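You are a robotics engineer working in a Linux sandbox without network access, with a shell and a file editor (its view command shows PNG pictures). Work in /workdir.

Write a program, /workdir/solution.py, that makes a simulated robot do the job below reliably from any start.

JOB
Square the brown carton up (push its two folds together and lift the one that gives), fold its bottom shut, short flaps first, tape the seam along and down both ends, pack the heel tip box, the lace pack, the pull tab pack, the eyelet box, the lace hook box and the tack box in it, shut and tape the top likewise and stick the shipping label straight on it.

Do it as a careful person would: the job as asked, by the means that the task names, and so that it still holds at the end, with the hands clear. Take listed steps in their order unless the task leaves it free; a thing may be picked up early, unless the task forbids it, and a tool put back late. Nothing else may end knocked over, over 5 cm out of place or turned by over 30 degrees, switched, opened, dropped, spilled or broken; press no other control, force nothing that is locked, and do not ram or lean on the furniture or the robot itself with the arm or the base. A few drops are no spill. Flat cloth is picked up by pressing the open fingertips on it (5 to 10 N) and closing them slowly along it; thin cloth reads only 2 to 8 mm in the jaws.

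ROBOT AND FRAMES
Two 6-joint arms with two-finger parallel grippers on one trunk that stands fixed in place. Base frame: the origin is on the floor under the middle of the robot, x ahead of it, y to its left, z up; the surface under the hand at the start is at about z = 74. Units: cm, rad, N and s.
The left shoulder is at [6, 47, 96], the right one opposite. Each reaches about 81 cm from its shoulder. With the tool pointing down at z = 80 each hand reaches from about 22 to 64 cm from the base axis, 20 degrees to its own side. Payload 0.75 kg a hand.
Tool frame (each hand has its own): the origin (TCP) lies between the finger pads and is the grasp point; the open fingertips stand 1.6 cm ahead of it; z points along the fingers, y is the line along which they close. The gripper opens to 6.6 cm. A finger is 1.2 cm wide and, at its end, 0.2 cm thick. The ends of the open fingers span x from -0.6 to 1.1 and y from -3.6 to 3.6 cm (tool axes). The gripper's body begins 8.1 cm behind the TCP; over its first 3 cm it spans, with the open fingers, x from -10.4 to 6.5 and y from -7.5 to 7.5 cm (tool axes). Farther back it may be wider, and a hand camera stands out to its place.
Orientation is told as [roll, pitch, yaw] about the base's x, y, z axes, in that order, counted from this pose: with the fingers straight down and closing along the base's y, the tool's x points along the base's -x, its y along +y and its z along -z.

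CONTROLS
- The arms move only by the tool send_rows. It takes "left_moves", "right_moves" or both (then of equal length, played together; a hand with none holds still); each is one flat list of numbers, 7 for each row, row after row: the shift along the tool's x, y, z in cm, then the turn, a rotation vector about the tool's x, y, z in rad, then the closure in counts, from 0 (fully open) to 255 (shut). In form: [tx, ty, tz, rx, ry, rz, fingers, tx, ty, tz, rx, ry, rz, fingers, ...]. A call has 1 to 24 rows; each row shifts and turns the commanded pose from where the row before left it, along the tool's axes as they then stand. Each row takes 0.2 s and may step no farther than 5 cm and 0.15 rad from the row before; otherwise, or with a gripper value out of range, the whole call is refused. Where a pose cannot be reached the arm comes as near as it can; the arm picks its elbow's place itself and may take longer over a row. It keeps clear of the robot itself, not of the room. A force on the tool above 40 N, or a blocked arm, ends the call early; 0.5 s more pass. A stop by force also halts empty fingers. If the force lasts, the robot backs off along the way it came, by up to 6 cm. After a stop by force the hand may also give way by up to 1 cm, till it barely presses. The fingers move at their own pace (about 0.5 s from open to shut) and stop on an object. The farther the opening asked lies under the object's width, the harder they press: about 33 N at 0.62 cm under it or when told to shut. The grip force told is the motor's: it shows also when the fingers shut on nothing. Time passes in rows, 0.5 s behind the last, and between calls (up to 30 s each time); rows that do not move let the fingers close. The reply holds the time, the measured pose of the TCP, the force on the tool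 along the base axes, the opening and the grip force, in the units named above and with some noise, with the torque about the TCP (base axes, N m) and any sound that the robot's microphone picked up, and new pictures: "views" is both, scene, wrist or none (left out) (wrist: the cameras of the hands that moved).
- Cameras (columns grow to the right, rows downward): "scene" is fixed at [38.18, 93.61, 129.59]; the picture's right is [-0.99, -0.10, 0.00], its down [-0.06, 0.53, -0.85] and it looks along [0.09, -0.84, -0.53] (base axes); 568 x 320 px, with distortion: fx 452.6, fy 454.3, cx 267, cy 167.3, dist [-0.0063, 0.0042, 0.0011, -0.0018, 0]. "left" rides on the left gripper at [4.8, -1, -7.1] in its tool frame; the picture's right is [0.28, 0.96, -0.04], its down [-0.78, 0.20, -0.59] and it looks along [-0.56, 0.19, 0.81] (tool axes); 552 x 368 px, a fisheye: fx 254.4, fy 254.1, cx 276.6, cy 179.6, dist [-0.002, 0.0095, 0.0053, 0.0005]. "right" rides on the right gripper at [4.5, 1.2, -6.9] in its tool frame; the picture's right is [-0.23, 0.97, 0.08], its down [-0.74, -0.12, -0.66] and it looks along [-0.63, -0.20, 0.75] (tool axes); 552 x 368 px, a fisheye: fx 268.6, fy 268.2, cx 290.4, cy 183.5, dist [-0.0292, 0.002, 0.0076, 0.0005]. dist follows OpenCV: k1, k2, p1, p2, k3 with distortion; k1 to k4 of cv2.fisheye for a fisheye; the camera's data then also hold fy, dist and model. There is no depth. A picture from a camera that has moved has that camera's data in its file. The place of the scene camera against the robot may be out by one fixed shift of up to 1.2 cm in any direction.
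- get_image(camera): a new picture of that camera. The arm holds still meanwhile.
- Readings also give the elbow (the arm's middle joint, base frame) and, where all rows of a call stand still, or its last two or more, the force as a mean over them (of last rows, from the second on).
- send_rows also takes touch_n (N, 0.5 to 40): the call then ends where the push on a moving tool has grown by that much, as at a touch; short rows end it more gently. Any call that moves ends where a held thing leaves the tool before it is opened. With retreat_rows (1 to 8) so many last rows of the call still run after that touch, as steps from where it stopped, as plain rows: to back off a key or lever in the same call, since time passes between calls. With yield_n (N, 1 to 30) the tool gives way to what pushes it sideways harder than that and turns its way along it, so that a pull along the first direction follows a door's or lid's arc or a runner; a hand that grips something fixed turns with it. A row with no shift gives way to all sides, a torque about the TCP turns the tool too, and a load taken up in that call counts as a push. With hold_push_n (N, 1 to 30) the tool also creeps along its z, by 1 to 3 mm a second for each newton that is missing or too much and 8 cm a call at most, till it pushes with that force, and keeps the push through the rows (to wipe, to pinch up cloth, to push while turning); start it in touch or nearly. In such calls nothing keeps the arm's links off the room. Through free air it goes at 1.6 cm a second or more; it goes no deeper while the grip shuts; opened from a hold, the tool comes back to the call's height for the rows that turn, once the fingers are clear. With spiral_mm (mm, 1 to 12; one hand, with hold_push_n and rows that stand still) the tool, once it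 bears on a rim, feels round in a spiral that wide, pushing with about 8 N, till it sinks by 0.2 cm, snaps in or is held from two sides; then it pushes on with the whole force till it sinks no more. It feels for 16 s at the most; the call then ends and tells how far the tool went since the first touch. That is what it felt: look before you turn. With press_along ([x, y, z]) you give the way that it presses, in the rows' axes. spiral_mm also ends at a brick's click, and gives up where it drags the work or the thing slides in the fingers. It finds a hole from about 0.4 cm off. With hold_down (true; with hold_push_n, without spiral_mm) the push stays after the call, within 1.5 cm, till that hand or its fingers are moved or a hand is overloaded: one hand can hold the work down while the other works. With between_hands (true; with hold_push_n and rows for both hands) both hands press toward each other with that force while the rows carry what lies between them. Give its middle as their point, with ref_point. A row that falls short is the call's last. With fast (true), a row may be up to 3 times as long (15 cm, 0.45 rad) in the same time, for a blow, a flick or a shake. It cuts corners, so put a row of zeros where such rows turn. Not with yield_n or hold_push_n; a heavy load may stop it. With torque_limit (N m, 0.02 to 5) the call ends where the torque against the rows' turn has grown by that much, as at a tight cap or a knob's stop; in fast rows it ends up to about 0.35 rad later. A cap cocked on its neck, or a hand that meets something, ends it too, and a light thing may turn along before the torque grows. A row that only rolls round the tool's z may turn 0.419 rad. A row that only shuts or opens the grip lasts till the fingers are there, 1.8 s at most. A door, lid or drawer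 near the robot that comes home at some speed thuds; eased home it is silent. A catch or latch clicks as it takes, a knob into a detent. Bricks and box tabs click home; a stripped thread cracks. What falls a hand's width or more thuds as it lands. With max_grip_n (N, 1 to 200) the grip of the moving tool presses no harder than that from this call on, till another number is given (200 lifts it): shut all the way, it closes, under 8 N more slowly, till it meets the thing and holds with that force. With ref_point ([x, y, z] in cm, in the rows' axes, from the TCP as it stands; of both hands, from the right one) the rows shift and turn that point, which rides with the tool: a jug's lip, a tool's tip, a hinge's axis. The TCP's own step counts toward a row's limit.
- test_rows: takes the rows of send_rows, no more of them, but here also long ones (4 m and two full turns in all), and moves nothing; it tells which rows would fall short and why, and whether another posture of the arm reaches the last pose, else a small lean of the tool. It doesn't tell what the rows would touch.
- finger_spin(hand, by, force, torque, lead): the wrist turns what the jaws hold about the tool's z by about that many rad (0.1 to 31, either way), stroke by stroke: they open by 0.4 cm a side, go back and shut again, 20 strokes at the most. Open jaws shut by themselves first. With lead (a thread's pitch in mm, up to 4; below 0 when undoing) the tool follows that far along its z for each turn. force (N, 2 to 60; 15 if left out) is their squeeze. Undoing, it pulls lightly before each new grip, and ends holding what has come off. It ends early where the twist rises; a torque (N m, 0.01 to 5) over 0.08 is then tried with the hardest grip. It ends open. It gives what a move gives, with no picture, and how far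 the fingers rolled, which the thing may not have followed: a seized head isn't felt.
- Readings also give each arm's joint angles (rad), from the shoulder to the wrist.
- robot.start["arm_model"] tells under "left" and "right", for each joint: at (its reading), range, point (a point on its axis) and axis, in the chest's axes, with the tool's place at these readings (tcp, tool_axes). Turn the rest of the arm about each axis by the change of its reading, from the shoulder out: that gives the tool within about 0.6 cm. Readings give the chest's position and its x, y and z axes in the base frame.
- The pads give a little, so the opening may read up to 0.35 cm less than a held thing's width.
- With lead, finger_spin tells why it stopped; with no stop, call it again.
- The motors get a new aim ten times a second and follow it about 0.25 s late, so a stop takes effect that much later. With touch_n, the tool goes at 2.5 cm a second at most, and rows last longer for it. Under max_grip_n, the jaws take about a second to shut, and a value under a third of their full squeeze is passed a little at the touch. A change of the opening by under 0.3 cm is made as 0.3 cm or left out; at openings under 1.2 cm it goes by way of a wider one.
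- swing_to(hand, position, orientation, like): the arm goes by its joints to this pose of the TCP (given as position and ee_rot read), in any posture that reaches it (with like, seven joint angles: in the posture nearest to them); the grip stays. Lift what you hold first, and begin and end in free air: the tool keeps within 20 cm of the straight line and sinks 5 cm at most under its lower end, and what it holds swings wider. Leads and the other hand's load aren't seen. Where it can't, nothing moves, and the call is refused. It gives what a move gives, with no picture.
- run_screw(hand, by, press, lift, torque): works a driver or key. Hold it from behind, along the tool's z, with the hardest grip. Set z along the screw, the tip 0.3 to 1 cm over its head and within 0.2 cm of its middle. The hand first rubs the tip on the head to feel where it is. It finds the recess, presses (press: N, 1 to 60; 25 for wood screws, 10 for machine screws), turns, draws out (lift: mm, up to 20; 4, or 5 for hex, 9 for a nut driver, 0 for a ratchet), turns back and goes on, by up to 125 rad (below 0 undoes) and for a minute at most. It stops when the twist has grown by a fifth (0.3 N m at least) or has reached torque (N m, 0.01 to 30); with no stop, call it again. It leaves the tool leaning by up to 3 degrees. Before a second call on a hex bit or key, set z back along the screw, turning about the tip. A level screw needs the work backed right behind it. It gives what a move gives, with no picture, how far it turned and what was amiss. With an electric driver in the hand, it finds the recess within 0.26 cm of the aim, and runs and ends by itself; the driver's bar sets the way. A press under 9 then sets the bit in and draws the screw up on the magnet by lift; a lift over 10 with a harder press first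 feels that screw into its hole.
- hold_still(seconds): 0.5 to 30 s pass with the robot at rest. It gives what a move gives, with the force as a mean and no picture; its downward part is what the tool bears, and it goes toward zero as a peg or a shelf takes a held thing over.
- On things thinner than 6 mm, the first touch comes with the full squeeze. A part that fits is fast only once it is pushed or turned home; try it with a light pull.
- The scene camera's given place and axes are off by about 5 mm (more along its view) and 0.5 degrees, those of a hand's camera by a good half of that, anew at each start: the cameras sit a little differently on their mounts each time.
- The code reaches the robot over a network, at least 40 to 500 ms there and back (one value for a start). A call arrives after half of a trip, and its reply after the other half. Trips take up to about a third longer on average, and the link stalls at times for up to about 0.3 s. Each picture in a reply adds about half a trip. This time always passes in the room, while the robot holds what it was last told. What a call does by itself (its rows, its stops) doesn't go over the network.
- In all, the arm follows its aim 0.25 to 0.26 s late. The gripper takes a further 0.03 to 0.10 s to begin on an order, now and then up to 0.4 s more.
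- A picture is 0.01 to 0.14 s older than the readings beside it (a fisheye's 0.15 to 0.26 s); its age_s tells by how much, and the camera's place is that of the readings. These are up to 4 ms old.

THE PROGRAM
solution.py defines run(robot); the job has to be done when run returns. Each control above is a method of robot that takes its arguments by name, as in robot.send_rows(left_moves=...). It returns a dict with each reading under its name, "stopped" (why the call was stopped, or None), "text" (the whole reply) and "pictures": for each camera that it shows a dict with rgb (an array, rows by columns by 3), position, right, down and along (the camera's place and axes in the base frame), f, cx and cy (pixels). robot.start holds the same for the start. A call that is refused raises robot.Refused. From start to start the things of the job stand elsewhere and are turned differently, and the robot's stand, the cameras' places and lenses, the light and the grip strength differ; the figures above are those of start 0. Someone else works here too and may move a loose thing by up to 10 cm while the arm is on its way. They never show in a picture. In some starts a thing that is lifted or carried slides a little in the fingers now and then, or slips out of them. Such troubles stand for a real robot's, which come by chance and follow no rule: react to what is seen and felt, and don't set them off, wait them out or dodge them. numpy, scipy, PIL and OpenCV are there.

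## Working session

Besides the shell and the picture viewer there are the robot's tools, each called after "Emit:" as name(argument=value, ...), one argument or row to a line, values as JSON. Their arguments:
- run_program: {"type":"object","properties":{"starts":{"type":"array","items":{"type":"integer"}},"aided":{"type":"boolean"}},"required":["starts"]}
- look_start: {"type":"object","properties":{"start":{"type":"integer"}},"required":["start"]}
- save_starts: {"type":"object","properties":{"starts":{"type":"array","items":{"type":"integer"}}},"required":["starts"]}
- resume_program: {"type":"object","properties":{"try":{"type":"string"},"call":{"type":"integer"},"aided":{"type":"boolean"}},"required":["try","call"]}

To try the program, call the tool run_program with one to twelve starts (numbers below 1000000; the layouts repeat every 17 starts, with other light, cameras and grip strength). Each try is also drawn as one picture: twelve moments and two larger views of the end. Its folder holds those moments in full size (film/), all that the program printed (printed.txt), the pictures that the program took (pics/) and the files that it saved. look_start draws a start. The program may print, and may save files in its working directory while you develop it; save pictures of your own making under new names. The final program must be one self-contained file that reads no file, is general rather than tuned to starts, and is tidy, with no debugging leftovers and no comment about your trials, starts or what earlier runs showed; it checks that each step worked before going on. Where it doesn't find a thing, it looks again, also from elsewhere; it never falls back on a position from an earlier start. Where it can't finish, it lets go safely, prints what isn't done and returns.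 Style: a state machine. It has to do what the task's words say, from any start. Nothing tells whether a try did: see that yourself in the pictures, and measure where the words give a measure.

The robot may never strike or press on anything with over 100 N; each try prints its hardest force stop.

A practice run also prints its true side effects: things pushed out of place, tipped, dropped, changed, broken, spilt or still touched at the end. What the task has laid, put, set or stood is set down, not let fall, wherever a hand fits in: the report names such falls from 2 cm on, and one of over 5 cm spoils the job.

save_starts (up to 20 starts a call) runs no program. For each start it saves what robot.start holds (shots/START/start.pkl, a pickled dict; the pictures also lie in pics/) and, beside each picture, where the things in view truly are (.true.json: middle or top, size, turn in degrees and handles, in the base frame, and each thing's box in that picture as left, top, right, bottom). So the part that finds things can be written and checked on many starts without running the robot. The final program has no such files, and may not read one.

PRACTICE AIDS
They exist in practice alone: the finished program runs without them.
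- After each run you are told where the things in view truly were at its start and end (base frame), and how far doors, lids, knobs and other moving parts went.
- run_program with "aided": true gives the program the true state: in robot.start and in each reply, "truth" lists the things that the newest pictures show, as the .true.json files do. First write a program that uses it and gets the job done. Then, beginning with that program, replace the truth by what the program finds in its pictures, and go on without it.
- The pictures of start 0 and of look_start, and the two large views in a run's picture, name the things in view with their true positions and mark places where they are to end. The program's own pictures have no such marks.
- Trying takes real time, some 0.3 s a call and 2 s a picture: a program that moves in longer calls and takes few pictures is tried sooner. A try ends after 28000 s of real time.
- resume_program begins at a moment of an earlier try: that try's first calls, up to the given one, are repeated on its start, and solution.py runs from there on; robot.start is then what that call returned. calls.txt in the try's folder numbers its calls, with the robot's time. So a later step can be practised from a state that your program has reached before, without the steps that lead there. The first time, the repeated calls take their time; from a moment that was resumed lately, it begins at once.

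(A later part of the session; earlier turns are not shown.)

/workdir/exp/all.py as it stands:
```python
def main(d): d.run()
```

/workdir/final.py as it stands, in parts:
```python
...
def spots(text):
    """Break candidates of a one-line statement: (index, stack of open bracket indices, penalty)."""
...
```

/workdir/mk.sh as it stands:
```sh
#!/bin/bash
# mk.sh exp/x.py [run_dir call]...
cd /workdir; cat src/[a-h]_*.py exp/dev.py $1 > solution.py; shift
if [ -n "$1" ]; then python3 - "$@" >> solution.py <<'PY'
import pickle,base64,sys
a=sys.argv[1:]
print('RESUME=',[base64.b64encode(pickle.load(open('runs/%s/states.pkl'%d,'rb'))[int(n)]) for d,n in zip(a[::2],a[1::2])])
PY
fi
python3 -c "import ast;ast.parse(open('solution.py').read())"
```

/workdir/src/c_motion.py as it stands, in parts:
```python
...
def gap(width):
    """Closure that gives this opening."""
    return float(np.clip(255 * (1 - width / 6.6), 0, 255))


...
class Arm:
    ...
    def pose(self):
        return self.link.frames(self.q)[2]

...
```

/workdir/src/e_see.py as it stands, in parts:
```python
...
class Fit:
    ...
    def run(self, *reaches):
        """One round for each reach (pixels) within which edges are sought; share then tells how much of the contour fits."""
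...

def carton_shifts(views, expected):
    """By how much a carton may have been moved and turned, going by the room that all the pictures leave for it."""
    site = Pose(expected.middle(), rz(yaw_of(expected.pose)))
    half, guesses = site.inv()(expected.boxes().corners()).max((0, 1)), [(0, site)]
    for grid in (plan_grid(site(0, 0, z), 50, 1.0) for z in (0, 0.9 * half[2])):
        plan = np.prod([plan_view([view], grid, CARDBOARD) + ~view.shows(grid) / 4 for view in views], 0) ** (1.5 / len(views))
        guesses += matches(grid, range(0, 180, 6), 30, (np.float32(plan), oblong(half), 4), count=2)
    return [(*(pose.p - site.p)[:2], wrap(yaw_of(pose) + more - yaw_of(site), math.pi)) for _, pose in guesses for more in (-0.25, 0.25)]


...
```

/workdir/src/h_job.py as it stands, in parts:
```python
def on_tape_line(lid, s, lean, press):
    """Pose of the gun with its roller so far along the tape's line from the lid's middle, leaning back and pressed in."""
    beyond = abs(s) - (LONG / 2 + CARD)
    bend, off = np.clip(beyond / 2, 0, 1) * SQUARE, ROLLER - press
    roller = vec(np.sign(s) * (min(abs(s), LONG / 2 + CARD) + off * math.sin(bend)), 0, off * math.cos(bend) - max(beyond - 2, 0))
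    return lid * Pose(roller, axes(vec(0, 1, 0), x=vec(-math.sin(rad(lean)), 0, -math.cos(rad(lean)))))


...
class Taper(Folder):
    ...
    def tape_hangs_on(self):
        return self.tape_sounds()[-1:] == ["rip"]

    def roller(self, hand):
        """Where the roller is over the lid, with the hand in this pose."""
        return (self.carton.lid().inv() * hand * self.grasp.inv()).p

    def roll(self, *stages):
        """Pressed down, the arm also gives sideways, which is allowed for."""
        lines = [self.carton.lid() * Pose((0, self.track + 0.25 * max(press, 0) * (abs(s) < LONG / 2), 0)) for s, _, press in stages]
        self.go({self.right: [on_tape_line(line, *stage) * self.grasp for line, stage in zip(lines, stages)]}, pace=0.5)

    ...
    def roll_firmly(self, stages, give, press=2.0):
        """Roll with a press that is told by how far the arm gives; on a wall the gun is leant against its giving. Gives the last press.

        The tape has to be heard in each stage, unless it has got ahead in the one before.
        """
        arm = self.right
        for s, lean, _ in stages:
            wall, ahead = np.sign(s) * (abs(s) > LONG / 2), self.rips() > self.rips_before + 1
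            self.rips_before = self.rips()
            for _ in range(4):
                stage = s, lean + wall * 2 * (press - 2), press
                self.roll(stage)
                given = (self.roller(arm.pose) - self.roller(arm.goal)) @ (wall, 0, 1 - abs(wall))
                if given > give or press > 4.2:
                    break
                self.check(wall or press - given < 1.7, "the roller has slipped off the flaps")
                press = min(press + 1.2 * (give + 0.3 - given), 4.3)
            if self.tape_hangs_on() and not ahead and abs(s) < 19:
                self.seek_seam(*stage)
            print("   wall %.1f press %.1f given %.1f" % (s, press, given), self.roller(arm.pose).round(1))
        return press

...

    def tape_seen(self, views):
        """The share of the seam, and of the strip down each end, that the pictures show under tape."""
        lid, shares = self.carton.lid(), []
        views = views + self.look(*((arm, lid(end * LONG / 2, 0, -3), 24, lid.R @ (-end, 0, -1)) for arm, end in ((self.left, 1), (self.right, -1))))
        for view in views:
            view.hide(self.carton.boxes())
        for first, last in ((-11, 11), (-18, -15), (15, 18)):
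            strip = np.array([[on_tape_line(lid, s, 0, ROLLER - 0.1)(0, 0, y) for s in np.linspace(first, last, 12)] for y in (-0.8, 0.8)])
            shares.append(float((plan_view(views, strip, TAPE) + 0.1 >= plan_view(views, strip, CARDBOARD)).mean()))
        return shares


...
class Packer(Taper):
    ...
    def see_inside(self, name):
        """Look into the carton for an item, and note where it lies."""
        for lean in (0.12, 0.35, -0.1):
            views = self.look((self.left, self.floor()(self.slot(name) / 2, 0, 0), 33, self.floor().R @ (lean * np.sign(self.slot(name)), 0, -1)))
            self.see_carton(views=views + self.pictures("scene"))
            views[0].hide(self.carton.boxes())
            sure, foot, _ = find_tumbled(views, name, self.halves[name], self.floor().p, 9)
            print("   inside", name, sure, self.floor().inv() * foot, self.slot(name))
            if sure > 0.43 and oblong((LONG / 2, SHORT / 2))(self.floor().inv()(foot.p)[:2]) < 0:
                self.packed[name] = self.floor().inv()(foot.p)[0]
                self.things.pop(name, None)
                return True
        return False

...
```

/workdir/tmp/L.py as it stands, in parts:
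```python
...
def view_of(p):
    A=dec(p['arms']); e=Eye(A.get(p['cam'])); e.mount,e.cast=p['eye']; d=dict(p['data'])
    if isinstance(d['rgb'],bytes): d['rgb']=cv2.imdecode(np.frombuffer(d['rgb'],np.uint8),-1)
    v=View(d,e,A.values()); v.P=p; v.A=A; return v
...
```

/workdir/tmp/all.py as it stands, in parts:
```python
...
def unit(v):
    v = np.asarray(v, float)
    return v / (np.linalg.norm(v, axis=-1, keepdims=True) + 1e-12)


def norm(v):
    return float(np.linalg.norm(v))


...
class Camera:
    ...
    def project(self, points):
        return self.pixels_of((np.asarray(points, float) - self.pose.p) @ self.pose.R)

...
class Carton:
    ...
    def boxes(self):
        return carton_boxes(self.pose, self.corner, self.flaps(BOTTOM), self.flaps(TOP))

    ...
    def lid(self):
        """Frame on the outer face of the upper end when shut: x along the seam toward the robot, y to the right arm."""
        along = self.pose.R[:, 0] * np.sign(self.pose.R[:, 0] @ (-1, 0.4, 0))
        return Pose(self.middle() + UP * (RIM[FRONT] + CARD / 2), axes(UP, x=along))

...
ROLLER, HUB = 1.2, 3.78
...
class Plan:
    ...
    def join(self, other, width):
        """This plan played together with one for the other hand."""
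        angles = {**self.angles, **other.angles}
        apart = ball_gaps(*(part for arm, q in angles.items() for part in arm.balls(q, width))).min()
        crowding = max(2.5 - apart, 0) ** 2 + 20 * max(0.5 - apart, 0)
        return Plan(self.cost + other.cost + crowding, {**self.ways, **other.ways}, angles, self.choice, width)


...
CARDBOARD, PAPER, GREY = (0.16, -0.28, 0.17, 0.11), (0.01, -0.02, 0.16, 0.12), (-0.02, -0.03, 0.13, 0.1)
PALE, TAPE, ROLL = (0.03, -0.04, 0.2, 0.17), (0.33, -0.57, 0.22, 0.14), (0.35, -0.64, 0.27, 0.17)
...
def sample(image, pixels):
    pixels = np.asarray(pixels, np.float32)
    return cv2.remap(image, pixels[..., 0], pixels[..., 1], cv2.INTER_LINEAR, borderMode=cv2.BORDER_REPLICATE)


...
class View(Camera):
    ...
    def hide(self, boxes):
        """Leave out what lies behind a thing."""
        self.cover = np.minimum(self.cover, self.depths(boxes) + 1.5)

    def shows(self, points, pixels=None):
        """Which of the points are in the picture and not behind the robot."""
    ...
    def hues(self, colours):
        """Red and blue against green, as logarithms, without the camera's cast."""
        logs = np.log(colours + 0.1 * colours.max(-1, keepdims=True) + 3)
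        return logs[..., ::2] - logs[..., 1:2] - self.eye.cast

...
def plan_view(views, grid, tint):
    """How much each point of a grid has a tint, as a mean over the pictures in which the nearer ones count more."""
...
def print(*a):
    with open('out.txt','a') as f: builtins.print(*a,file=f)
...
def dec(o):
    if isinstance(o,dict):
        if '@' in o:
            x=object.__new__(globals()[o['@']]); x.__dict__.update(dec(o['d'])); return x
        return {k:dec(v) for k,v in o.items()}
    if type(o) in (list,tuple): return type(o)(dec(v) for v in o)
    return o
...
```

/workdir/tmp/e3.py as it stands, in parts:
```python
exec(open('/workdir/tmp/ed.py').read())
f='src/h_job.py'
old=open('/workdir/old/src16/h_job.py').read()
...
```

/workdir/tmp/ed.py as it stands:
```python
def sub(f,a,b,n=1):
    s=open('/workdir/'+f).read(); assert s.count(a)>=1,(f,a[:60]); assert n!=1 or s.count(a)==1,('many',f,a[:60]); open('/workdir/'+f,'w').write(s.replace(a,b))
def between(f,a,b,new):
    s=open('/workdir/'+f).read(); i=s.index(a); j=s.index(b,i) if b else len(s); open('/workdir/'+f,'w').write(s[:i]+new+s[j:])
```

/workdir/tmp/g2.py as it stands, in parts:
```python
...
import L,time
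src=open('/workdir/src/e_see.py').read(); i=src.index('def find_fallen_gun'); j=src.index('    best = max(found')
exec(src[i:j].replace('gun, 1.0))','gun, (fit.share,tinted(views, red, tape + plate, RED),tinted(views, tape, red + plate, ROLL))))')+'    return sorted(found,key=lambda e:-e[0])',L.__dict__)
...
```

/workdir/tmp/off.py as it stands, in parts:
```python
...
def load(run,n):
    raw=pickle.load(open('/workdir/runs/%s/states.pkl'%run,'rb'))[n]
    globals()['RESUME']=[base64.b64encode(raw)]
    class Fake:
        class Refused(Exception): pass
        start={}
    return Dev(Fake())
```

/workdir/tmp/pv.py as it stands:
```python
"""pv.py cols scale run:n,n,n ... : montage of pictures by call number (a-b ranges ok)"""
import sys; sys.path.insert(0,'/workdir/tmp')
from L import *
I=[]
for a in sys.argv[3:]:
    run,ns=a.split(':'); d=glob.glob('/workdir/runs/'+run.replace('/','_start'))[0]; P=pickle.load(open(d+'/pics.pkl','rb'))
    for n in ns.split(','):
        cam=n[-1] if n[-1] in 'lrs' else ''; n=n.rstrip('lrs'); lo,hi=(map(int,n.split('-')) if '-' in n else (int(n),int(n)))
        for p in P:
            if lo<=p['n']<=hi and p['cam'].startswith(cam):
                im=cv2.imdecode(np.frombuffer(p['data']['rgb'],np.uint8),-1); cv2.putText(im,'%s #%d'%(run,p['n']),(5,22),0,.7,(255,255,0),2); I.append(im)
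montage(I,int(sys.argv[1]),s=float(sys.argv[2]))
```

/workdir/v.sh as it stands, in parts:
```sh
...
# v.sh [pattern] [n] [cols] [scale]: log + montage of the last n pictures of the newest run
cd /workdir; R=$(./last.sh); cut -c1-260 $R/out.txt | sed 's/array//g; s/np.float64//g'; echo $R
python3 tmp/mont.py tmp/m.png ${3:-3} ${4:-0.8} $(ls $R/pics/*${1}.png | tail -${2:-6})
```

```bash
cd /workdir/tmp && cat > ts3.py <<'E'
from L import *
def under_tape(views, strip, beside):
    votes = 0
    for view in views:
        tape, card = (sample(view.colour, view.project(spots)) for spots in (strip, beside))
        deeper = (view.hues(tape) - view.hues(card)) @ unit(TAPE[:2])
        glare = np.log((tape.sum(-1) + 9) / (card.sum(-1) + 9))
        shown = view.shows(strip) & view.shows(beside)
        votes += shown * np.clip(np.maximum(deeper, glare) / TH - 1, -1, 1) / np.linalg.norm(strip - view.pose.p, axis=-1) ** 2
    return votes
R=[]
for d in sorted(glob.glob('/workdir/runs/*/pics.pkl')):
    if int(d.split('/')[3][:3])<85: continue
    P=pickle.load(open(d,'rb'))
    for i,p in enumerate(P):
        if 'tape_seen' in p['tag'] and 'tape_seen' not in P[i-1]['tag']:
            j=i
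            while 'see_carton' in P[j-1]['tag'] and i-j<3: j-=1
            V=[view_of(q) for q in P[j:i+2]]; c=dec(p['carton']); lid=c.lid()
            for v in V: v.hide(c.boxes())
            old=[];new={};neg={};unseen=[]
            for first, last in ((-11, 11), (-18, -15), (15, 18)):
                g=np.array([[on_tape_line(lid, s, 0, ROLLER - 0.1)(0, 0, y) for s in np.linspace(first, last, 12)] for y in (-0.8, 0.8,-5,5,-4.2,4.2,-7,7)])
                old.append(float((plan_view(V, g[:2], TAPE) + 0.1 >= plan_view(V, g[:2], CARDBOARD)).mean()))
                for TH in (0.08,0.12,0.16):
                    a=under_tape(V,g[:2],g[2:4]); new.setdefault(TH,[]).append((a>=0).mean()); neg.setdefault(TH,[]).append((under_tape(V,g[4:6],g[6:])>0).mean())
                unseen.append((a==0).mean())
            R.append((d.split('/')[3].replace('_start','/'),p['n'],old,new,neg,unseen))
print(len(R))
for r in R:
    if min(r[2])<0.85 or min(r[3][0.12])<0.85 or max(r[4][0.12])>0.3 or max(r[5])>0.3: print(r[0],r[1],'old',np.round(r[2],2),'new',*[np.round(v,2) for v in r[3].values()],'neg',*[round(max(v),2) for v in r[4].values()],'unseen',np.round(r[5],1))
E
time python3 ts3.py
```

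```text
84
089/212 524 old [1.   1.   0.04] new [1.   1.   0.12] [1.   1.   0.04] [1.   1.   0.04] neg 0.0 0.0 0.0 unseen [0. 0. 0.]
089/218 528 old [0.96 1.   1.  ] new [1. 1. 1.] [0.96 1.   1.  ] [0.96 1.   1.  ] neg 0.33 0.33 0.33 unseen [0. 0. 0.]
098/311 470 old [0.08 1.   0.  ] new [0.08 1.   0.  ] [0.08 1.   0.  ] [0.08 1.   0.  ] neg 0.0 0.0 0.0 unseen [0. 0. 0.]
098/315 511 old [0.17 1.   1.  ] new [0.29 1.   1.  ] [0.17 1.   1.  ] [0.17 1.   1.  ] neg 0.04 0.0 0.0 unseen [0. 0. 0.]
107/320 226 old [1. 1. 1.] new [1. 1. 1.] [1.   0.62 1.  ] [1.   0.33 1.  ] neg 0.0 0.0 0.0 unseen [0.  0.1 0. ]
107/320 543 old [1. 1. 1.] new [1. 1. 1.] [1. 1. 1.] [1. 1. 1.] neg 0.5 0.5 0.5 unseen [0. 0. 0.]
113/324 516 old [1.   1.   0.04] new [1.   1.   0.17] [1.   1.   0.08] [1.   1.   0.08] neg 0.08 0.08 0.08 unseen [0. 0. 0.]
117/329 252 old [1.   1.   0.79] new [1. 1. 1.] [1. 1. 1.] [1. 1. 1.] neg 0.0 0.0 0.0 unseen [0. 0. 0.]
142/333 228 old [0.75 1.   1.  ] new [1. 1. 1.] [1. 1. 1.] [0.96 1.   1.  ] neg 0.42 0.04 0.0 unseen [0. 0. 0.]
real	0m27.544s
user	0m38.513s
sys	0m2.018s
```

```bash
cd /workdir && python3 - <<'E'
import sys; sys.path.insert(0,'tmp')
from ed import *
sub('src/e_see.py','def carton_shifts(views, expected):','''def under_tape(views, spots, bare):
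    """Which of the spots lie under tape: it is deeper in colour than the bare card beside it, or it glares."""
    votes = 0
    for view in views:
        tape, card = (sample(view.colour, view.project(points)) for points in (spots, bare))
        deeper = (view.hues(tape) - view.hues(card)) @ unit(TAPE[:2])
        glare = np.log((tape.sum(-1) + 9) / (card.sum(-1) + 9))
        weight = (view.shows(spots) & view.shows(bare)) / np.linalg.norm(spots - view.pose.p, axis=-1) ** 2
        votes += weight * np.clip(np.maximum(deeper, glare) - 0.1, -0.1, 0.1)
    return votes >= 0


def carton_shifts(views, expected):''')
sub('src/h_job.py','''for y in (-0.8, 0.8)])
            shares.append(float((plan_view(views, strip, TAPE) + 0.1 >= plan_view(views, strip, CARDBOARD)).mean()))''','''for y in (-0.8, 0.8, -5, 5)])
            shares.append(under_tape(views, strip[:2], strip[2:]).mean())''')
E
grep -n "\bTAPE\b" src/*.py | cut -c1-120; for r in 113_start324 089_start212; do echo $r; grep -n "   tape \[1.0, 1.0, 0.04" runs/$r/out.txt | head -1 | cut -d: -f1 | { read n; sed -n "$((n-26)),$((n))p" runs/$r/out.txt | cut -c1-150 | grep "wall\|TXT\|rock\|pressed"; }; grep "grasp" runs/$r/out.txt; done
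```

```text
src/e_see.py:7:PALE, TAPE, ROLL = (0.03, -0.04, 0.2, 0.17), (0.33, -0.57, 0.22, 0.14), (0.35, -0.64, 0.27, 0.17)
src/e_see.py:378:        deeper = (view.hues(tape) - view.hues(card)) @ unit(TAPE[:2])
113_start324
   wall 0.0 press 2.0 given 2.3 [-0.4 -0.2  1.5]
   pressed [(26, np.float64(2.2))]
   TXT 481 heard: rip, rip
   wall 6.0 press 2.0 given 2.4 [ 5.8 -0.5  1.6]
   TXT 483 heard: rip, rip
   wall 11.0 press 2.0 given 2.3 [10.  -0.8  1.5]
   TXT 485 heard: rip
   wall 15.2 press 3.0 given 1.8 [12.3  0.1 -1.6]
   wall 17.3 press 3.0 given 1.7 [12.3 -0.  -3.4]
   wall 19.5 press 3.0 given 1.7 [12.3 -0.1 -5.5]
   TXT 501 heard: snap
   #437 begin see_grasp cost 0.0 choice 10 ['r']
   grasp [ 40.99 -16.5   -1.83  -0.13  -0.    -0.  ] 0.8767123287671232
089_start212
   pressed [(24, np.float64(2.4))]
   TXT 481 heard: rip
   wall -20.0 press 4.2 given 1.9
   TXT 484 heard: rip, snap, rip
   wall -17.5 press 4.2 given 1.9
   TXT 485 heard: rip
   wall -15.0 press 4.2 given 1.9
   TXT 486 heard: rip
   TXT 487 heard: rip, rip
   TXT 488 heard: rip
   pressed [(24, np.float64(2.6))]
   TXT 497 heard: rip, rip, rip
   TXT 498 heard: rip
   wall 15.2 press 3.6 given 1.5
   wall 17.3 press 3.6 given 1.5
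   wall 19.5 press 4.2 given 1.8
   TXT 509 heard: snap
   #165 begin see_grasp cost 0.0 choice 21 ['r']
   grasp [ 39.66 -16.98  -1.69  -0.1   -0.02  -0.01] 0.9
   #461 begin see_grasp cost 0.0 choice 21 ['r']
   grasp [ 39.7  -17.2   -1.8   -0.13  -0.02   0.  ] 0.8597560975609756
   #545 begin see_grasp cost 0.0 choice 21 ['r']
   grasp [ 40.43 -16.9   -1.77  -0.13  -0.02  -0.01] 0.87248322147651
```

```bash
cd /workdir && sed -i 's/^PALE, TAPE, ROLL = (0.03, -0.04, 0.2, 0.17), (0.33, -0.57, 0.22, 0.14), (0.35/PALE, ROLL = (0.03, -0.04, 0.2, 0.17), (0.35/; s/@ unit(TAPE\[:2\])/@ unit(ROLL[:2])/' src/e_see.py && sed -i 's/^from L import \*/from L import *\nTAPE=(0.33, -0.57, 0.22, 0.14)/' tmp/ts3.py && grep -n "ROLL\b" src/e_see.py | cut -c1-110; ./mk.sh exp/all.py
```

```text
7:PALE, ROLL = (0.03, -0.04, 0.2, 0.17), (0.35, -0.64, 0.27, 0.17)
317:            found.append((math.sqrt(4.4 * fit.share * tinted(views, red, tape + plate, RED) * tinted(views
378:        deeper = (view.hues(tape) - view.hues(card)) @ unit(ROLL[:2])
```

Emit:
run_program(
  starts=[351,361,346,354],
  aided=true,
)

```text
start 351: the program ran to its end; ended at 1671 s after 734 calls; force stops 0; side effects: none; picture: runs/143_start351/film.png
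truly, at the start (base frame, cm): brown carton middle [37.2, 7.3, 73.2], turned -60.0 degrees; heel tip box middle [36.0, 38.8, 75.3], turned -174.0 degrees; brown carton inside top [33.3, 5.0, 81.9], turned -60.0 degrees; lace pack middle [46.0, 40.8, 75.0], turned 178.0 degrees; pull tab pack middle [37.1, 47.8, 74.8], turned -163.0 degrees; eyelet box middle [46.6, 50.5, 75.1], turned -10.0 degrees; lace hook box middle [47.6, 33.8, 75.1], turned 79.0 degrees; tack box middle [37.7, 31.2, 75.0], turned -37.0 degrees; shipping label middle [73.4, -31.1, 80.6], turned -56.0 degrees; brown carton left bottom flap middle [27.6, 5.8, 73.9], turned to 0.0 degrees (shut 90.0, open 0.0); brown carton front bottom flap middle [29.1, 2.5, 73.2], turned to 0.0 degrees (shut 90.0, open 0.0); spares board middle [42.2, 40.8, 73.3], turned 8.0 degrees; brown carton left wall middle [35.4, 10.3, 73.9], turned to 2.0 degrees (shut 90.0, open 0.0); brown carton back bottom flap middle [37.7, -12.1, 74.2], turned to 0.0 degrees (shut 90.0, open 0.0); brown carton back wall middle [45.8, -7.4, 74.2], turned to 178.0 degrees (shut 90.0, open 0.0); brown carton left top flap middle [43.2, 14.8, 73.9], turned to 0.0 degrees (shut 90.0, open 0.0)
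truly, at the end (base frame, cm): brown carton middle [44.2, -0.4, 78.3], turned -27.0 degrees; shipping label middle [38.6, -11.7, 83.6], turned -116.0 degrees; spares board middle [42.2, 40.7, 73.3], turned 8.0 degrees; red tape gun middle [50.7, -34.0, 76.0], turned 39.0 degrees; brown carton back top flap middle [38.6, -12.3, 83.4], turned to 90.1 degrees (shut 90.0, open 0.0); brown carton back wall middle [36.7, -16.1, 78.3], turned to 91.4 degrees (shut 90.0, open 0.0); brown carton right top flap middle [47.4, -11.9, 83.0], turned to 90.0 degrees (shut 90.0, open 0.0); brown carton right wall middle [51.3, -13.8, 78.3], turned to 88.6 degrees (shut 90.0, open 0.0); brown carton back bottom flap middle [38.6, -12.3, 73.2], turned to 90.0 degrees (shut 90.0, open 0.0); brown carton left top flap middle [33.4, -4.7, 83.0], turned to 90.0 degrees (shut 90.0, open 0.0); brown carton front top flap middle [42.2, -4.3, 83.4], turned to 90.2 degrees (shut 90.0, open 0.0)
truly, parts that move: brown carton left bottom flap turns from 90 (shut) to 0 (open) degrees: 0 at the start, -0.2 to 141.5 on the way, 89.7 at the end; brown carton front bottom flap turns from 90 (shut) to 0 (open) degrees: 0 at the start, -1.1 to 90.3 on the way, 90 at the end; brown carton left wall turns from 90 (shut) to 0 (open) degrees: 2 at the start, 2 to 133.8 on the way, 88.6 at the end; brown carton back bottom flap turns from 90 (shut) to 0 (open) degrees: 0 at the start, 0 to 90.3 on the way, 90 at the end; brown carton back wall turns from 90 (shut) to 0 (open) degrees: 178 at the start, 46.2 to 178 on the way, 91.4 at the end; brown carton left top flap turns from 90 (shut) to 0 (open) degrees: 0 at the start, 0 to 119.4 on the way, 90 at the end; brown carton right bottom flap turns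 from 90 (shut) to 0 (open) degrees: -0 at the start, -0 to 145.4 on the way, 89.7 at the end; brown carton front top flap turns from 90 (shut) to 0 (open) degrees: 0 at the start, 0 to 90.3 on the way, 90.2 at the end

start 361: the program ran to its end; ended at 1693 s after 666 calls; force stops 0; side effects: none; picture: runs/143_start361/film.png
truly, at the start (base frame, cm): brown carton middle [50.0, 11.5, 74.9], turned -107.0 degrees; heel tip box middle [67.0, 30.0, 77.1], turned 53.0 degrees; brown carton inside top [45.8, 12.8, 83.6], turned -107.0 degrees; lace pack middle [65.6, 40.6, 76.6], turned -86.0 degrees; pull tab pack middle [58.7, 31.2, 76.4], turned 83.0 degrees; eyelet box middle [57.4, 41.4, 76.9], turned -148.0 degrees; lace hook box middle [72.4, 41.0, 76.9], turned 9.0 degrees; tack box middle [75.5, 29.5, 76.8], turned 78.0 degrees; shipping label middle [66.8, -41.3, 82.2], turned -96.0 degrees; brown carton back bottom flap middle [36.0, -1.9, 75.9], turned to 0.0 degrees (shut 90.0, open 0.0); brown carton right bottom flap middle [35.3, -5.4, 75.2], turned to -0.0 degrees (shut 90.0, open 0.0); brown carton back wall middle [44.9, -4.8, 75.9], turned to 178.0 degrees (shut 90.0, open 0.0); brown carton back top flap middle [53.9, -7.6, 75.9], turned to 0.0 degrees (shut 90.0, open 0.0); brown carton front bottom flap middle [41.1, 14.3, 74.9], turned to 0.0 degrees (shut 90.0, open 0.0); brown carton left bottom flap middle [42.5, 17.5, 75.6], turned to 0.0 degrees (shut 90.0, open 0.0); brown carton left wall middle [51.1, 14.8, 75.6], turned to 2.0 degrees (shut 90.0, open 0.0)
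truly, at the end (base frame, cm): brown carton middle [49.2, 1.3, 80.0], turned -30.0 degrees; shipping label middle [43.0, -9.5, 85.2], turned -120.0 degrees; red tape gun middle [44.5, -33.8, 77.6], turned 31.0 degrees; brown carton back wall middle [40.8, -13.9, 80.0], turned to 91.5 degrees (shut 90.0, open 0.0); brown carton back top flap middle [43.0, -10.2, 85.0], turned to 90.2 degrees (shut 90.0, open 0.0); brown carton right top flap middle [51.7, -10.4, 84.6], turned to 90.0 degrees (shut 90.0, open 0.0); spares board middle [66.2, 35.6, 75.0], turned 97.0 degrees; label feeder middle [69.4, -41.5, 78.5], turned -96.0 degrees; brown carton right wall middle [55.5, -12.5, 80.0], turned to 88.5 degrees (shut 90.0, open 0.0); brown carton left top flap middle [38.3, -2.2, 84.6], turned to 90.0 degrees (shut 90.0, open 0.0)
truly, parts that move: brown carton back bottom flap turns from 90 (shut) to 0 (open) degrees: 0 at the start, 0 to 90.3 on the way, 90 at the end; brown carton right bottom flap turns from 90 (shut) to 0 (open) degrees: -0 at the start, -0 to 140.2 on the way, 89.7 at the end; brown carton back wall turns from 90 (shut) to 0 (open) degrees: 178 at the start, 47.2 to 178 on the way, 91.5 at the end; brown carton back top flap turns from 90 (shut) to 0 (open) degrees: 0 at the start, 0 to 90.5 on the way, 90.2 at the end; brown carton front bottom flap turns from 90 (shut) to 0 (open) degrees: 0 at the start, -1.5 to 90.3 on the way, 90 at the end; brown carton left bottom flap turns from 90 (shut) to 0 (open) degrees: 0 at the start, -0.2 to 144.2 on the way, 89.7 at the end; brown carton left wall turns from 90 (shut) to 0 (open) degrees: 2 at the start, 2 to 132.8 on the way, 88.5 at the end; brown carton right top flap turns from 90 (shut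) to 0 (open) degrees: -0 at the start, -0 to 118.1 on the way, 90 at the end

start 346: the program ran to its end; ended at 1286 s after 543 calls; force stops 0; side effects: none; picture: runs/143_start346/film.png
truly, at the start (base frame, cm): brown carton middle [34.5, 18.2, 73.8], turned -72.0 degrees; heel tip box middle [35.0, 46.7, 75.9], turned -81.0 degrees; brown carton inside top [30.3, 16.8, 82.5], turned -72.0 degrees; lace pack middle [43.7, 47.9, 75.6], turned -6.0 degrees; pull tab pack middle [33.4, 55.6, 75.4], turned -150.0 degrees; eyelet box middle [45.6, 57.7, 75.6], turned 49.0 degrees; lace hook box middle [45.4, 40.2, 75.6], turned 60.0 degrees; tack box middle [35.0, 39.5, 75.6], turned -3.0 degrees; shipping label middle [64.0, -24.4, 81.2], turned -61.0 degrees; brown carton back bottom flap middle [30.7, -0.9, 74.8], turned to 0.0 degrees (shut 90.0, open 0.0); brown carton right bottom flap middle [32.2, -4.1, 74.1], turned to -0.0 degrees (shut 90.0, open 0.0); brown carton back wall middle [39.7, 2.0, 74.8], turned to 178.0 degrees (shut 90.0, open 0.0); brown carton front bottom flap middle [25.6, 15.3, 73.8], turned to 0.0 degrees (shut 90.0, open 0.0); brown carton right wall middle [40.7, -1.4, 74.1], turned to 2.0 degrees (shut 90.0, open 0.0); brown carton left bottom flap middle [24.9, 18.8, 74.5], turned to 0.0 degrees (shut 90.0, open 0.0); spares board middle [39.6, 48.1, 74.0], turned -1.0 degrees
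truly, at the end (base frame, cm): brown carton middle [46.5, 6.6, 78.9], turned -20.0 degrees; shipping label middle [42.6, -5.1, 84.1], turned -110.0 degrees; spares board middle [39.6, 48.1, 74.0], turned -1.0 degrees; red tape gun middle [39.2, -28.3, 76.6], turned 77.0 degrees; brown carton back wall middle [40.9, -9.8, 78.9], turned to 91.0 degrees (shut 90.0, open 0.0); brown carton back top flap middle [42.4, -5.7, 83.9], turned to 90.2 degrees (shut 90.0, open 0.0); label feeder middle [66.4, -23.1, 77.4], turned -61.0 degrees
truly, parts that move: brown carton back bottom flap turns from 90 (shut) to 0 (open) degrees: 0 at the start, 0 to 90.3 on the way, 90 at the end; brown carton right bottom flap turns from 90 (shut) to 0 (open) degrees: -0 at the start, -0 to 142 on the way, 89.7 at the end; brown carton back wall turns from 90 (shut) to 0 (open) degrees: 178 at the start, 47.1 to 178 on the way, 91 at the end; brown carton front bottom flap turns from 90 (shut) to 0 (open) degrees: 0 at the start, -1.5 to 90.3 on the way, 90 at the end; brown carton right wall turns from 90 (shut) to 0 (open) degrees: 2 at the start, 2 to 132.9 on the way, 89 at the end; brown carton left bottom flap turns from 90 (shut) to 0 (open) degrees: 0 at the start, -0.3 to 140.7 on the way, 89.7 at the end; brown carton left top flap turns from 90 (shut) to 0 (open) degrees: 0 at the start, 0 to 121.5 on the way, 90 at the end; brown carton left wall turns from 90 (shut) to 0 (open) degrees: 2 at the start, 2 to 95.9 on the way, 89 at the end

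start 354: the program ran to its end; ended at 1590 s after 661 calls; force stops 1, the hardest at 40 N; side effects: none; picture: runs/143_start354/film.png
truly, at the start (base frame, cm): brown carton middle [49.0, 7.5, 75.2], turned -95.0 degrees; heel tip box middle [72.4, 39.5, 77.3], turned 10.0 degrees; brown carton inside top [44.6, 7.9, 83.8], turned -95.0 degrees; lace pack middle [62.4, 37.3, 76.9], turned 5.0 degrees; pull tab pack middle [71.8, 31.0, 76.7], turned 82.0 degrees; eyelet box middle [73.1, 47.7, 77.1], turned 158.0 degrees; lace hook box middle [64.3, 47.5, 77.1], turned 70.0 degrees; tack box middle [64.3, 30.8, 77.0], turned -91.0 degrees; shipping label middle [74.9, -35.8, 82.5], turned -98.0 degrees; brown carton back bottom flap middle [38.1, -8.5, 76.1], turned to 0.0 degrees (shut 90.0, open 0.0); brown carton front bottom flap middle [39.7, 8.4, 75.2], turned to 0.0 degrees (shut 90.0, open 0.0); brown carton right bottom flap middle [38.2, -12.1, 75.5], turned to -0.0 degrees (shut 90.0, open 0.0); brown carton left bottom flap middle [40.4, 11.8, 75.8], turned to 0.0 degrees (shut 90.0, open 0.0); brown carton back wall middle [47.5, -9.4, 76.1], turned to 178.0 degrees (shut 90.0, open 0.0); brown carton left wall middle [49.3, 11.0, 75.8], turned to 2.0 degrees (shut 90.0, open 0.0); brown carton back top flap middle [56.8, -10.2, 76.1], turned to 0.0 degrees (shut 90.0, open 0.0)
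truly, at the end (base frame, cm): brown carton middle [50.9, -0.1, 80.2], turned -35.0 degrees; shipping label middle [43.9, -10.1, 85.5], turned -124.0 degrees; red tape gun middle [49.5, -30.0, 77.9], turned -19.0 degrees; brown carton back wall middle [41.1, -14.4, 80.2], turned to 90.4 degrees (shut 90.0, open 0.0); brown carton back top flap middle [43.6, -10.8, 85.3], turned to 90.2 degrees (shut 90.0, open 0.0); spares board middle [68.0, 39.7, 75.3], turned -177.0 degrees; brown carton back bottom flap middle [43.6, -10.8, 75.2], turned to 90.0 degrees (shut 90.0, open 0.0); brown carton left top flap middle [39.6, -2.7, 84.9], turned to 89.9 degrees (shut 90.0, open 0.0)
truly, parts that move: brown carton back bottom flap turns from 90 (shut) to 0 (open) degrees: 0 at the start, 0 to 90.3 on the way, 90 at the end; brown carton front bottom flap turns from 90 (shut) to 0 (open) degrees: 0 at the start, 0 to 90.3 on the way, 90 at the end; brown carton right bottom flap turns from 90 (shut) to 0 (open) degrees: -0 at the start, -1.5 to 140.1 on the way, 89.7 at the end; brown carton left bottom flap turns from 90 (shut) to 0 (open) degrees: 0 at the start, -1.3 to 143.1 on the way, 89.7 at the end; brown carton back wall turns from 90 (shut) to 0 (open) degrees: 178 at the start, 47.7 to 178 on the way, 90.4 at the end; brown carton left wall turns from 90 (shut) to 0 (open) degrees: 2 at the start, 2 to 132.3 on the way, 89.6 at the end; brown carton back top flap turns from 90 (shut) to 0 (open) degrees: 0 at the start, -1 to 90.4 on the way, 90.2 at the end; brown carton right wall turns from 90 (shut) to 0 (open) degrees: 2 at the start, 2 to 89.6 on the way, 89.6 at the end
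```

```bash
cd /workdir; for s in 351 361 346 354; do echo "--- $s"; grep "^!!\|^   tape \|Not done" runs/143_start$s/out.txt | sed 's/np.float64//g' | cut -c1-190; done; n=$(grep -n "== tape" runs/143_start351/out.txt | tail -1 | cut -d: -f1); sed -n "$n,\$p" runs/143_start351/out.txt | grep "wall [17]\|TXT\|rock\|   tape\|grasp \[\|TRUE gun" | sed 's/np.float64//g;s/   TXT [0-9]* heard://;s/ \+/ /g' | cut -c1-80 | tr '\n' ';'
```

```text
--- 351
   tape [(1.0), (1.0), (1.0)]
!! #277 pack the lace pack is no longer where it was [('pack', 2399), ('pack_item', 2168), ('confirm', 1401), ('check', 1218)]
   tape [(1.0), (1.0), (0.08333333333333333)]
!! #525 tape the tape does not run along the seam and down both ends [('tape', 2379), ('check', 1218)]
   tape [(1.0), (1.0), (0.5)]
!! #606 tape the tape does not run along the seam and down both ends [('tape', 2379), ('check', 1218)]
   tape [(1.0), (1.0), (1.0)]
--- 361
   tape [(1.0), (0.3333333333333333), (1.0)]
!! #239 tape the tape does not run along the seam and down both ends [('tape', 2379), ('check', 1218)]
   tape [(1.0), (1.0), (1.0)]
!! #392 pack the lace pack is no longer where it was [('pack', 2399), ('pack_item', 2168), ('confirm', 1401), ('check', 1218)]
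   tape [(1.0), (1.0), (1.0)]
--- 346
   tape [(1.0), (1.0), (1.0)]
   tape [(1.0), (1.0), (1.0)]
--- 354
   tape [(1.0), (1.0), (1.0)]
!! #243 turn the hands have no room to work [('turn', 2389), ('turn_over', 1765), ('begin', 2533), ('begin', 1260), ('check', 1218)]
!! #300 pack stopped in row 3 (left hand): the held thing left the tool; the commanded pose i [('pack', 2399), ('pack_item', 2177), ('follow', 1268), ('go', 1285)]
!! #352 pack the hands have no room to work [('pack', 2399), ('pack_item', 2167), ('begin', 2533), ('begin', 1260), ('check', 1218)]
!! #362 pack the hands have no room to work [('pack', 2399), ('pack_item', 2167), ('begin', 2533), ('begin', 1260), ('check', 1218)]
!! #372 pack the hands have no room to work [('pack', 2399), ('pack_item', 2167), ('begin', 2533), ('begin', 1260), ('check', 1218)]
   tape [(1.0), (1.0), (1.0)]
 grasp [ 40.56 -16.89 -1.72 -0.04 -0. -0.01] 0.8819875776397516; TRUE gun [ 0.34 -0.12 0.17] [ 0.41 -0.23 0.18]; rip; snap, rip; rip; rip; rip; rip; rip; rip; rip; wall 7.4 press 2.0 given 2.1 [ 7. -0.5 1.3]; rip, rip; wall 11.0 press 2.0 given 2.1 [10.9 -0.5 1.3]; rip; wall 15.2 press 3.4 given 1.7 [11.9 -0.2 -1.6]; rip, snap, rip; wall 17.3 press 3.4 given 1.5 [11.7 -0.3 -3.5]; rip; wall 19.5 press 3.4 given 1.5 [11.7 -0.2 -5.7]; snap; tape [(1.0), (1.0), (1.0)];
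```

```bash
cd /workdir && n=$(grep -n "== tape" runs/143_start351/out.txt | sed -n 2p | cut -d: -f1); m=$(grep -n "== tape" runs/143_start351/out.txt | tail -1 | cut -d: -f1); f(){ grep "wall\|TXT\|rock\|   tape\|grasp \[" | sed 's/np.float64//g;s/   TXT [0-9]* heard://;s/ \+/ /g;s/ press /p/;s/ given /g/;s/wall //' | cut -c1-80 | tr '\n' ';'; echo; echo; }; sed -n "$n,${m}p" runs/143_start351/out.txt | grep -v "wall -" | f; sed -n '/== tape/,/!! #239/p' runs/143_start361/out.txt | head -26 | f; grep -n "== tape" runs/143_start3{51,61}/out.txt; python3 tmp/pv.py 3 0.8 143/361:235-239r 143/361:235-239l
```

```text
 TXT 456 left hand out of reach, approached as far as the arm can: row 7 (row 7:; grasp [ 40.63 -16.99 -1.72 -0.02 -0.01 -0.01] 0.935064935064935; rip; snap, rip; rip; rip; rip; rip; rip; 0.0p2.0g1.9 [-0.4 -0.4 1.1]; rip; 3.7p2.0g1.9 [ 3.3 -0.3 1.1]; rip; 7.4p2.0g1.9 [ 7.1 -0.5 1.1]; rip, rip; 11.0p2.0g1.9 [10.7 -0.3 1.1]; 15.2p3.7g1.6 [11.5 -0.2 -1.5]; rock 1.2; snap, rip; rock -1.2; 17.3p3.7g1.5 [11.5 -1.4 -3.3]; rip; 19.5p3.7g1.6 [11.5 -1.4 -5.7]; snap; tape [(1.0), (1.0), (0.08333333333333333)]; grasp [ 40.99 -16.88 -1.8 -0.04 -0.01 -0. ] 0.9078947368421053; rip; snap, rip; rip; rip; rip; rip; rip; 0.0p2.0g1.9 [-0.5 -0.4 1.1]; rip; 3.7p2.0g2.0 [ 3.3 -0.6 1.2]; rip; 7.4p2.0g2.0 [ 7. -0.7 1.2]; rip, rip; 11.0p2.0g2.0 [10.8 -0.4 1.2]; 15.2p3.7g1.8 [11.7 -0.3 -1.6]; snap, rip, snap, rip; 17.3p3.7g1.8 [11.7 -0.4 -3.6]; rip; 19.5p3.7g1.8 [11.7 -0.5 -5.8]; snap; tape [(1.0), (1.0), (0.5)];

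 grasp [ 39.38 -16.72 -1.78 -0.02 -0. -0. ] 0.8703703703703703; -20.0p3.1g2.0 [-12.5 0.8 -6.2]; rip; -17.5p3.1g1.9 [-12.4 0.8 -3.4]; rip; -15.0p3.1g1.8 [-12.3 0.9 -0.9]; rip; -10.9p2.0g2.1 [-10.9 0.1 1.3]; rip; -7.0p2.0g2.2 [-7.3 0.2 1.4]; rip; -3.5p2.0g2.2 [-3.8 0.1 1.4]; rip; 0.0p2.0g2.3 [-0.3 -0. 1.5]; rip; 3.7p2.0g2.2 [3.4 0. 1.4]; rip;

runs/143_start351/out.txt:55:== tape #158 t370 real403 cpu49
runs/143_start351/out.txt:202:== tape #446 t1065 real1302 cpu176
runs/143_start351/out.txt:255:== tape #533 t1244 real1633 cpu184
runs/143_start351/out.txt:305:== tape #614 t1421 real1944 cpu193
runs/143_start361/out.txt:50:== tape #157 t402 real425 cpu59
runs/143_start361/out.txt:100:== tape #247 t610 real735 cpu68
runs/143_start361/out.txt:257:== tape #546 t1423 real1747 cpu227
```

View /workdir/tmp/m.png

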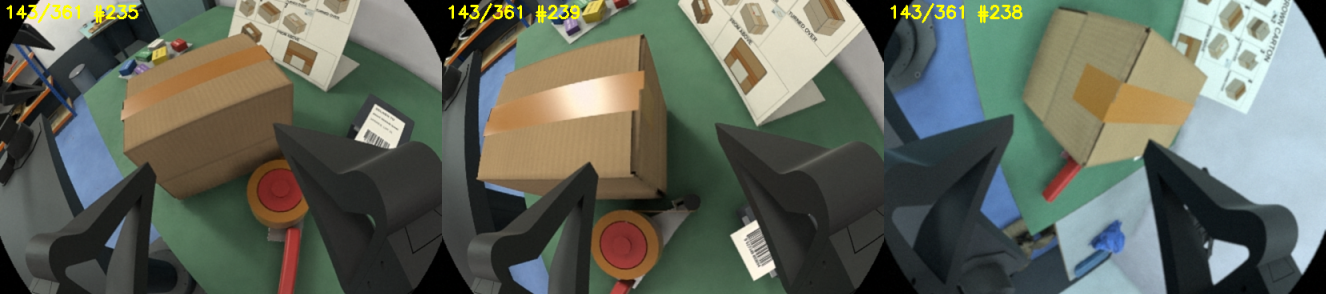

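```bash
cd /workdir && cat > tmp/depth.py <<'E'
import glob,re,numpy as np,sys
R=[]
for f in sorted(glob.glob('runs/*/out.txt')):
    r=int(f.split('/')[1].split('_')[0])
    if r<int(sys.argv[1]): continue
    cur=None; snd=''; prev=''
    for l in open(f):
        if 'heard:' in l: snd+=''.join(w[0] for w in re.findall(r'rip|snap',l))
        m=re.match(r'\s+wall ([-\d.]+) press ([\d.]+) given ([-\d.]+) \[(.*)\]',l)
        if m:
            s=float(m[1]); p=list(map(float,m[4].split()))
            if s==11: prev=snd
            if 14<s<16: cur=[p[2],prev,snd,'','',f.split('/')[1].replace('_start','/')]; R.append(cur)
            elif s>17 and cur: cur[3 if s<19 else 4]=snd
            snd=''
        if l.startswith('   tape [') and cur: cur.append('T'+re.findall(r'\d\.\d',l)[-1]); cur=None
R.sort()
print('; '.join('%.1f %s|%s|%s|%s%s'%(*r[:5],' '+r[5]+r[6] if r[6:] and r[6]!='T1.0' else '') for r in R))
E
python3 tmp/depth.py 108; grep -n "^LONG\|^CARD\|LONG, " src/b_model.py | head -3
```

```text
-1.8 |||; -1.8 rr|r|r| 119/329T0.9; -1.7 rr|r|r|sr; -1.7 rr|rr|r|sr; -1.6 r|rr|r|rsr; -1.6 r|rrr|s|; -1.6 rr||srsr|r 143/351T0.5; -1.6 rr|r|| 113/324T0.0; -1.6 rr|r||rsr; -1.6 rr|r|r|sr; -1.6 rr|r|rsr|r; -1.5 rr||sr|r 143/351T0.0; -1.5 rr|r|r|; -1.5 rr|r|r|r; -1.5 rr|r|r|sr; -1.5 rr|rr|r|; -1.5 rr|rr|r|sr; -1.4 r|rr|r| 121/329T0.9; -1.4 rr|r|r|; -1.4 rr|rr|r|; -1.3 r|rr|r|sr; -1.3 r|rr|rsr|r; -1.3 rr|r|rr|sr; -1.2 r|rrr|r| 117/329T0.7; -1.2 rr|r|r|; -1.2 rr|rr|r|; -1.1 rr|r|r|; -1.1 rr|r|r|; -1.1 rr|r|r|; -1.1 rr|rr|r|; -1.0 r|rr|r|sr; -0.9 r|rr|r|r; -0.9 rr|r|r|; -0.8 r|rr|r|
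73:CARD, LONG, SHORT, FLAP = 0.38, 24.0, 17.0, 8.6
```

```bash
cd /workdir && python3 - <<'E'
import sys; sys.path.insert(0,'tmp')
from ed import *
f='src/h_job.py'
sub(f,'''            if self.tape_hangs_on() and not ahead and abs(s) < 19:''','''            if s == self.NEAR_HALF[7][0]:
                # The roller sinks as it lands on the near end; it goes back up to the edge, so as to leave no gap.
                stage = s + np.clip(self.roller(arm.pose)[2] + 0.8, -0.8, 0), *stage[1:]
                self.roll(stage)
            if self.tape_hangs_on() and not ahead and abs(s) < 19:''')
sub('src/e_see.py','''    votes = 0
    for view in views:
        tape, card''','''    votes, normal = 0, unit(np.cross(spots[0, 1] - spots[0, 0], spots[1, 0] - spots[0, 0]))
    for view in views:
        tape, card''')
sub('src/e_see.py','''        weight = (view.shows(spots) & view.shows(bare)) / np.linalg.norm(spots - view.pose.p, axis=-1) ** 2
        votes += weight * np.clip(np.maximum(deeper, glare) - 0.1, -0.1, 0.1)''','''        away = np.linalg.norm(spots - view.pose.p, axis=-1)
        plain = view.shows(spots) & view.shows(bare) & (np.abs((spots - view.pose.p) @ normal) > 0.27 * away)
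        votes += plain * np.clip(np.maximum(deeper, glare) - 0.1, -0.1, 0.1) / away ** 2''')
E
cd tmp && cat > ts4.py <<'E'
from L import *
R=[]
for d in sorted(glob.glob('/workdir/runs/*/pics.pkl')):
    if int(d.split('/')[3][:3])<85: continue
    P=pickle.load(open(d,'rb'))
    for i,p in enumerate(P):
        if 'tape_seen' in p['tag'] and 'tape_seen' not in P[i-1]['tag']:
            j=i
            while 'see_carton' in P[j-1]['tag'] and i-j<3: j-=1
            V=[view_of(q) for q in P[j:i+2]]; c=dec(p['carton']); lid=c.lid()
            for v in V: v.hide(c.boxes())
            new=[];neg=[];cs=[]
            for first, last in ((-11, 11), (-18, -15), (15, 18)):
                g=np.array([[on_tape_line(lid, s, 0, ROLLER - 0.1)(0, 0, y) for s in np.linspace(first, last, 12)] for y in (-0.8, 0.8,-5,5,-4.2,4.2,-7,7)])
                new.append(under_tape(V,g[:2],g[2:4]).mean()); neg.append(under_tape(V,g[4:6],g[6:]).mean())
                n=unit(np.cross(g[0,1]-g[0,0],g[1,0]-g[0,0])); cs.append(max(abs(unit(g[0,6]-v.pose.p)@n)*v.shows(g[0,6]) for v in V))
            R.append((d.split('/')[3].replace('_start','/'),p['n'],new,neg,cs))
print(len(R),np.percentile([r[4][1] for r in R],[0,5,10,25,50]),np.percentile([r[4][2] for r in R],[0,5,10,25,50]))
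for r in R:
    if min(r[2])<0.9 or max(r[3])>0.5: print(r[0],r[1],'new',np.round(r[2],2),'neg',np.round(r[3],1),'cos',np.round(r[4][1:],2))
E
python3 ts4.py
```

```text
95 [0.14 0.28 0.4  0.46 0.48] [0.52 0.52 0.54 0.55 0.61]
089/212 524 new [1.   1.   0.08] neg [0. 0. 0.] cos [0.49 0.55]
089/218 214 new [1. 1. 1.] neg [0.  0.9 0. ] cos [0.23 0.55]
098/311 470 new [0.08 1.   0.  ] neg [0. 0. 0.] cos [0.46 0.77]
098/315 511 new [0.21 1.   1.  ] neg [0. 0. 0.] cos [0.5  0.75]
107/320 226 new [1. 1. 1.] neg [0.  0.9 0. ] cos [0.14 0.73]
107/320 543 new [1. 1. 1.] neg [0.  0.9 0. ] cos [0.15 0.74]
113/324 516 new [1.   1.   0.17] neg [0.  0.1 0. ] cos [0.5  0.54]
143/351 524 new [1.   1.   0.12] neg [0. 0. 0.] cos [0.46 0.52]
143/351 605 new [1.  1.  0.5] neg [0. 0. 0.] cos [0.46 0.52]
143/354 232 new [1. 1. 1.] neg [0.  0.8 0. ] cos [0.23 0.82]
143/361 238 new [1. 1. 1.] neg [0.  0.9 0. ] cos [0.18 0.74]
```

```bash
cd /workdir && python3 - <<'E'
import sys; sys.path.insert(0,'tmp')
from ed import *
sub('src/e_see.py','"""Which of the spots lie under tape: it is deeper in colour than the bare card beside it, or it glares."""','"""Which spots are not seen to lack tape: it is deeper in colour than the bare card beside it, or it glares."""')
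E
cat > exp/one.py <<'E'
def main(d):
    n=[0]
    def until():
        n[0]+=1; return n[0]>1
    d.until=until; d.TRIES=1; d.give_up=lambda:None; d.snap=lambda:None
    d.run()
E
grep -n "== tape" runs/143_start3{46,54}/out.txt; ./mk.sh exp/one.py 143_start351 446 142_start343 153
```

```text
runs/143_start346/out.txt:50:== tape #150 t378 real409 cpu56
runs/143_start346/out.txt:185:== tape #411 t1005 real1169 cpu125
runs/143_start354/out.txt:50:== tape #151 t379 real409 cpu61
runs/143_start354/out.txt:264:== tape #527 t1320 real1628 cpu256
```

Emit:
resume_program(
  try="143_start351",
  call=446,
  aided=true,
)

```text
start 351: the program ran to its end; ended at 1230 s after 80 calls; force stops 0; side effects: none; picture: runs/144_start351/film.png
truly, at the start (base frame, cm): brown carton middle [37.2, 7.3, 73.2], turned -60.0 degrees; heel tip box middle [36.0, 38.8, 75.3], turned -174.0 degrees; brown carton inside top [33.3, 5.0, 81.9], turned -60.0 degrees; lace pack middle [46.0, 40.8, 75.0], turned 178.0 degrees; pull tab pack middle [37.1, 47.8, 74.8], turned -163.0 degrees; eyelet box middle [46.6, 50.5, 75.1], turned -10.0 degrees; lace hook box middle [47.6, 33.8, 75.1], turned 79.0 degrees; tack box middle [37.7, 31.2, 75.0], turned -37.0 degrees; shipping label middle [73.4, -31.1, 80.6], turned -56.0 degrees; brown carton left bottom flap middle [27.6, 5.8, 73.9], turned to 0.0 degrees (shut 90.0, open 0.0); brown carton front bottom flap middle [29.1, 2.5, 73.2], turned to 0.0 degrees (shut 90.0, open 0.0); spares board middle [42.2, 40.8, 73.3], turned 8.0 degrees; brown carton left wall middle [35.4, 10.3, 73.9], turned to 2.0 degrees (shut 90.0, open 0.0); brown carton back bottom flap middle [37.7, -12.1, 74.2], turned to 0.0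 degrees (shut 90.0, open 0.0); brown carton back wall middle [45.8, -7.4, 74.2], turned to 178.0 degrees (shut 90.0, open 0.0); brown carton left top flap middle [43.2, 14.8, 73.9], turned to 0.0 degrees (shut 90.0, open 0.0)
truly, at the end (base frame, cm): brown carton middle [43.9, -0.4, 78.3], turned -28.0 degrees; shipping label middle [73.4, -31.1, 80.6], turned -56.0 degrees; brown carton left top flap middle [33.2, -4.4, 83.0], turned to 90.0 degrees (shut 90.0, open 0.0); brown carton right top flap middle [47.0, -11.9, 83.0], turned to 90.0 degrees (shut 90.0, open 0.0); brown carton left wall middle [29.3, -2.5, 78.3], turned to 88.5 degrees (shut 90.0, open 0.0); brown carton right wall middle [50.9, -13.8, 78.3], turned to 88.5 degrees (shut 90.0, open 0.0); red tape gun middle [50.8, -33.2, 76.0], turned 39.0 degrees; brown carton front top flap middle [41.9, -4.2, 83.4], turned to 90.3 degrees (shut 90.0, open 0.0); brown carton back top flap middle [38.3, -12.1, 83.4], turned to 90.2 degrees (shut 90.0, open 0.0); brown carton back wall middle [36.3, -16.0, 78.3], turned to 91.5 degrees (shut 90.0, open 0.0); label feeder middle [75.6, -29.7, 76.8], turned -56.0 degrees; brown carton back bottom flap middle [38.3, -12.1, 73.2], turned to 90.0 degrees (shut 90.0, open 0.0); carton leaflet middle [78.2, 6.6, 86.3], turned -61.0 degrees
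truly, parts that move: brown carton left bottom flap turns from 90 (shut) to 0 (open) degrees: 0 at the start, -0.2 to 141.5 on the way, 89.7 at the end; brown carton front bottom flap turns from 90 (shut) to 0 (open) degrees: 0 at the start, -1.1 to 90.3 on the way, 90 at the end; brown carton left wall turns from 90 (shut) to 0 (open) degrees: 2 at the start, 2 to 97.7 on the way, 88.5 at the end; brown carton back bottom flap turns from 90 (shut) to 0 (open) degrees: 0 at the start, 0 to 90.3 on the way, 90 at the end; brown carton back wall turns from 90 (shut) to 0 (open) degrees: 178 at the start, 46.2 to 178 on the way, 91.5 at the end; brown carton left top flap turns from 90 (shut) to 0 (open) degrees: 0 at the start, 0 to 119.4 on the way, 90 at the end; brown carton right bottom flap turns from 90 (shut) to 0 (open) degrees: -0 at the start, -0 to 145.4 on the way, 89.7 at the end; brown carton front top flap turns from 90 (shut) to 0 (open) degrees: 0 at the start, 0 to 90.3 on the way, 90.3 at the end
```

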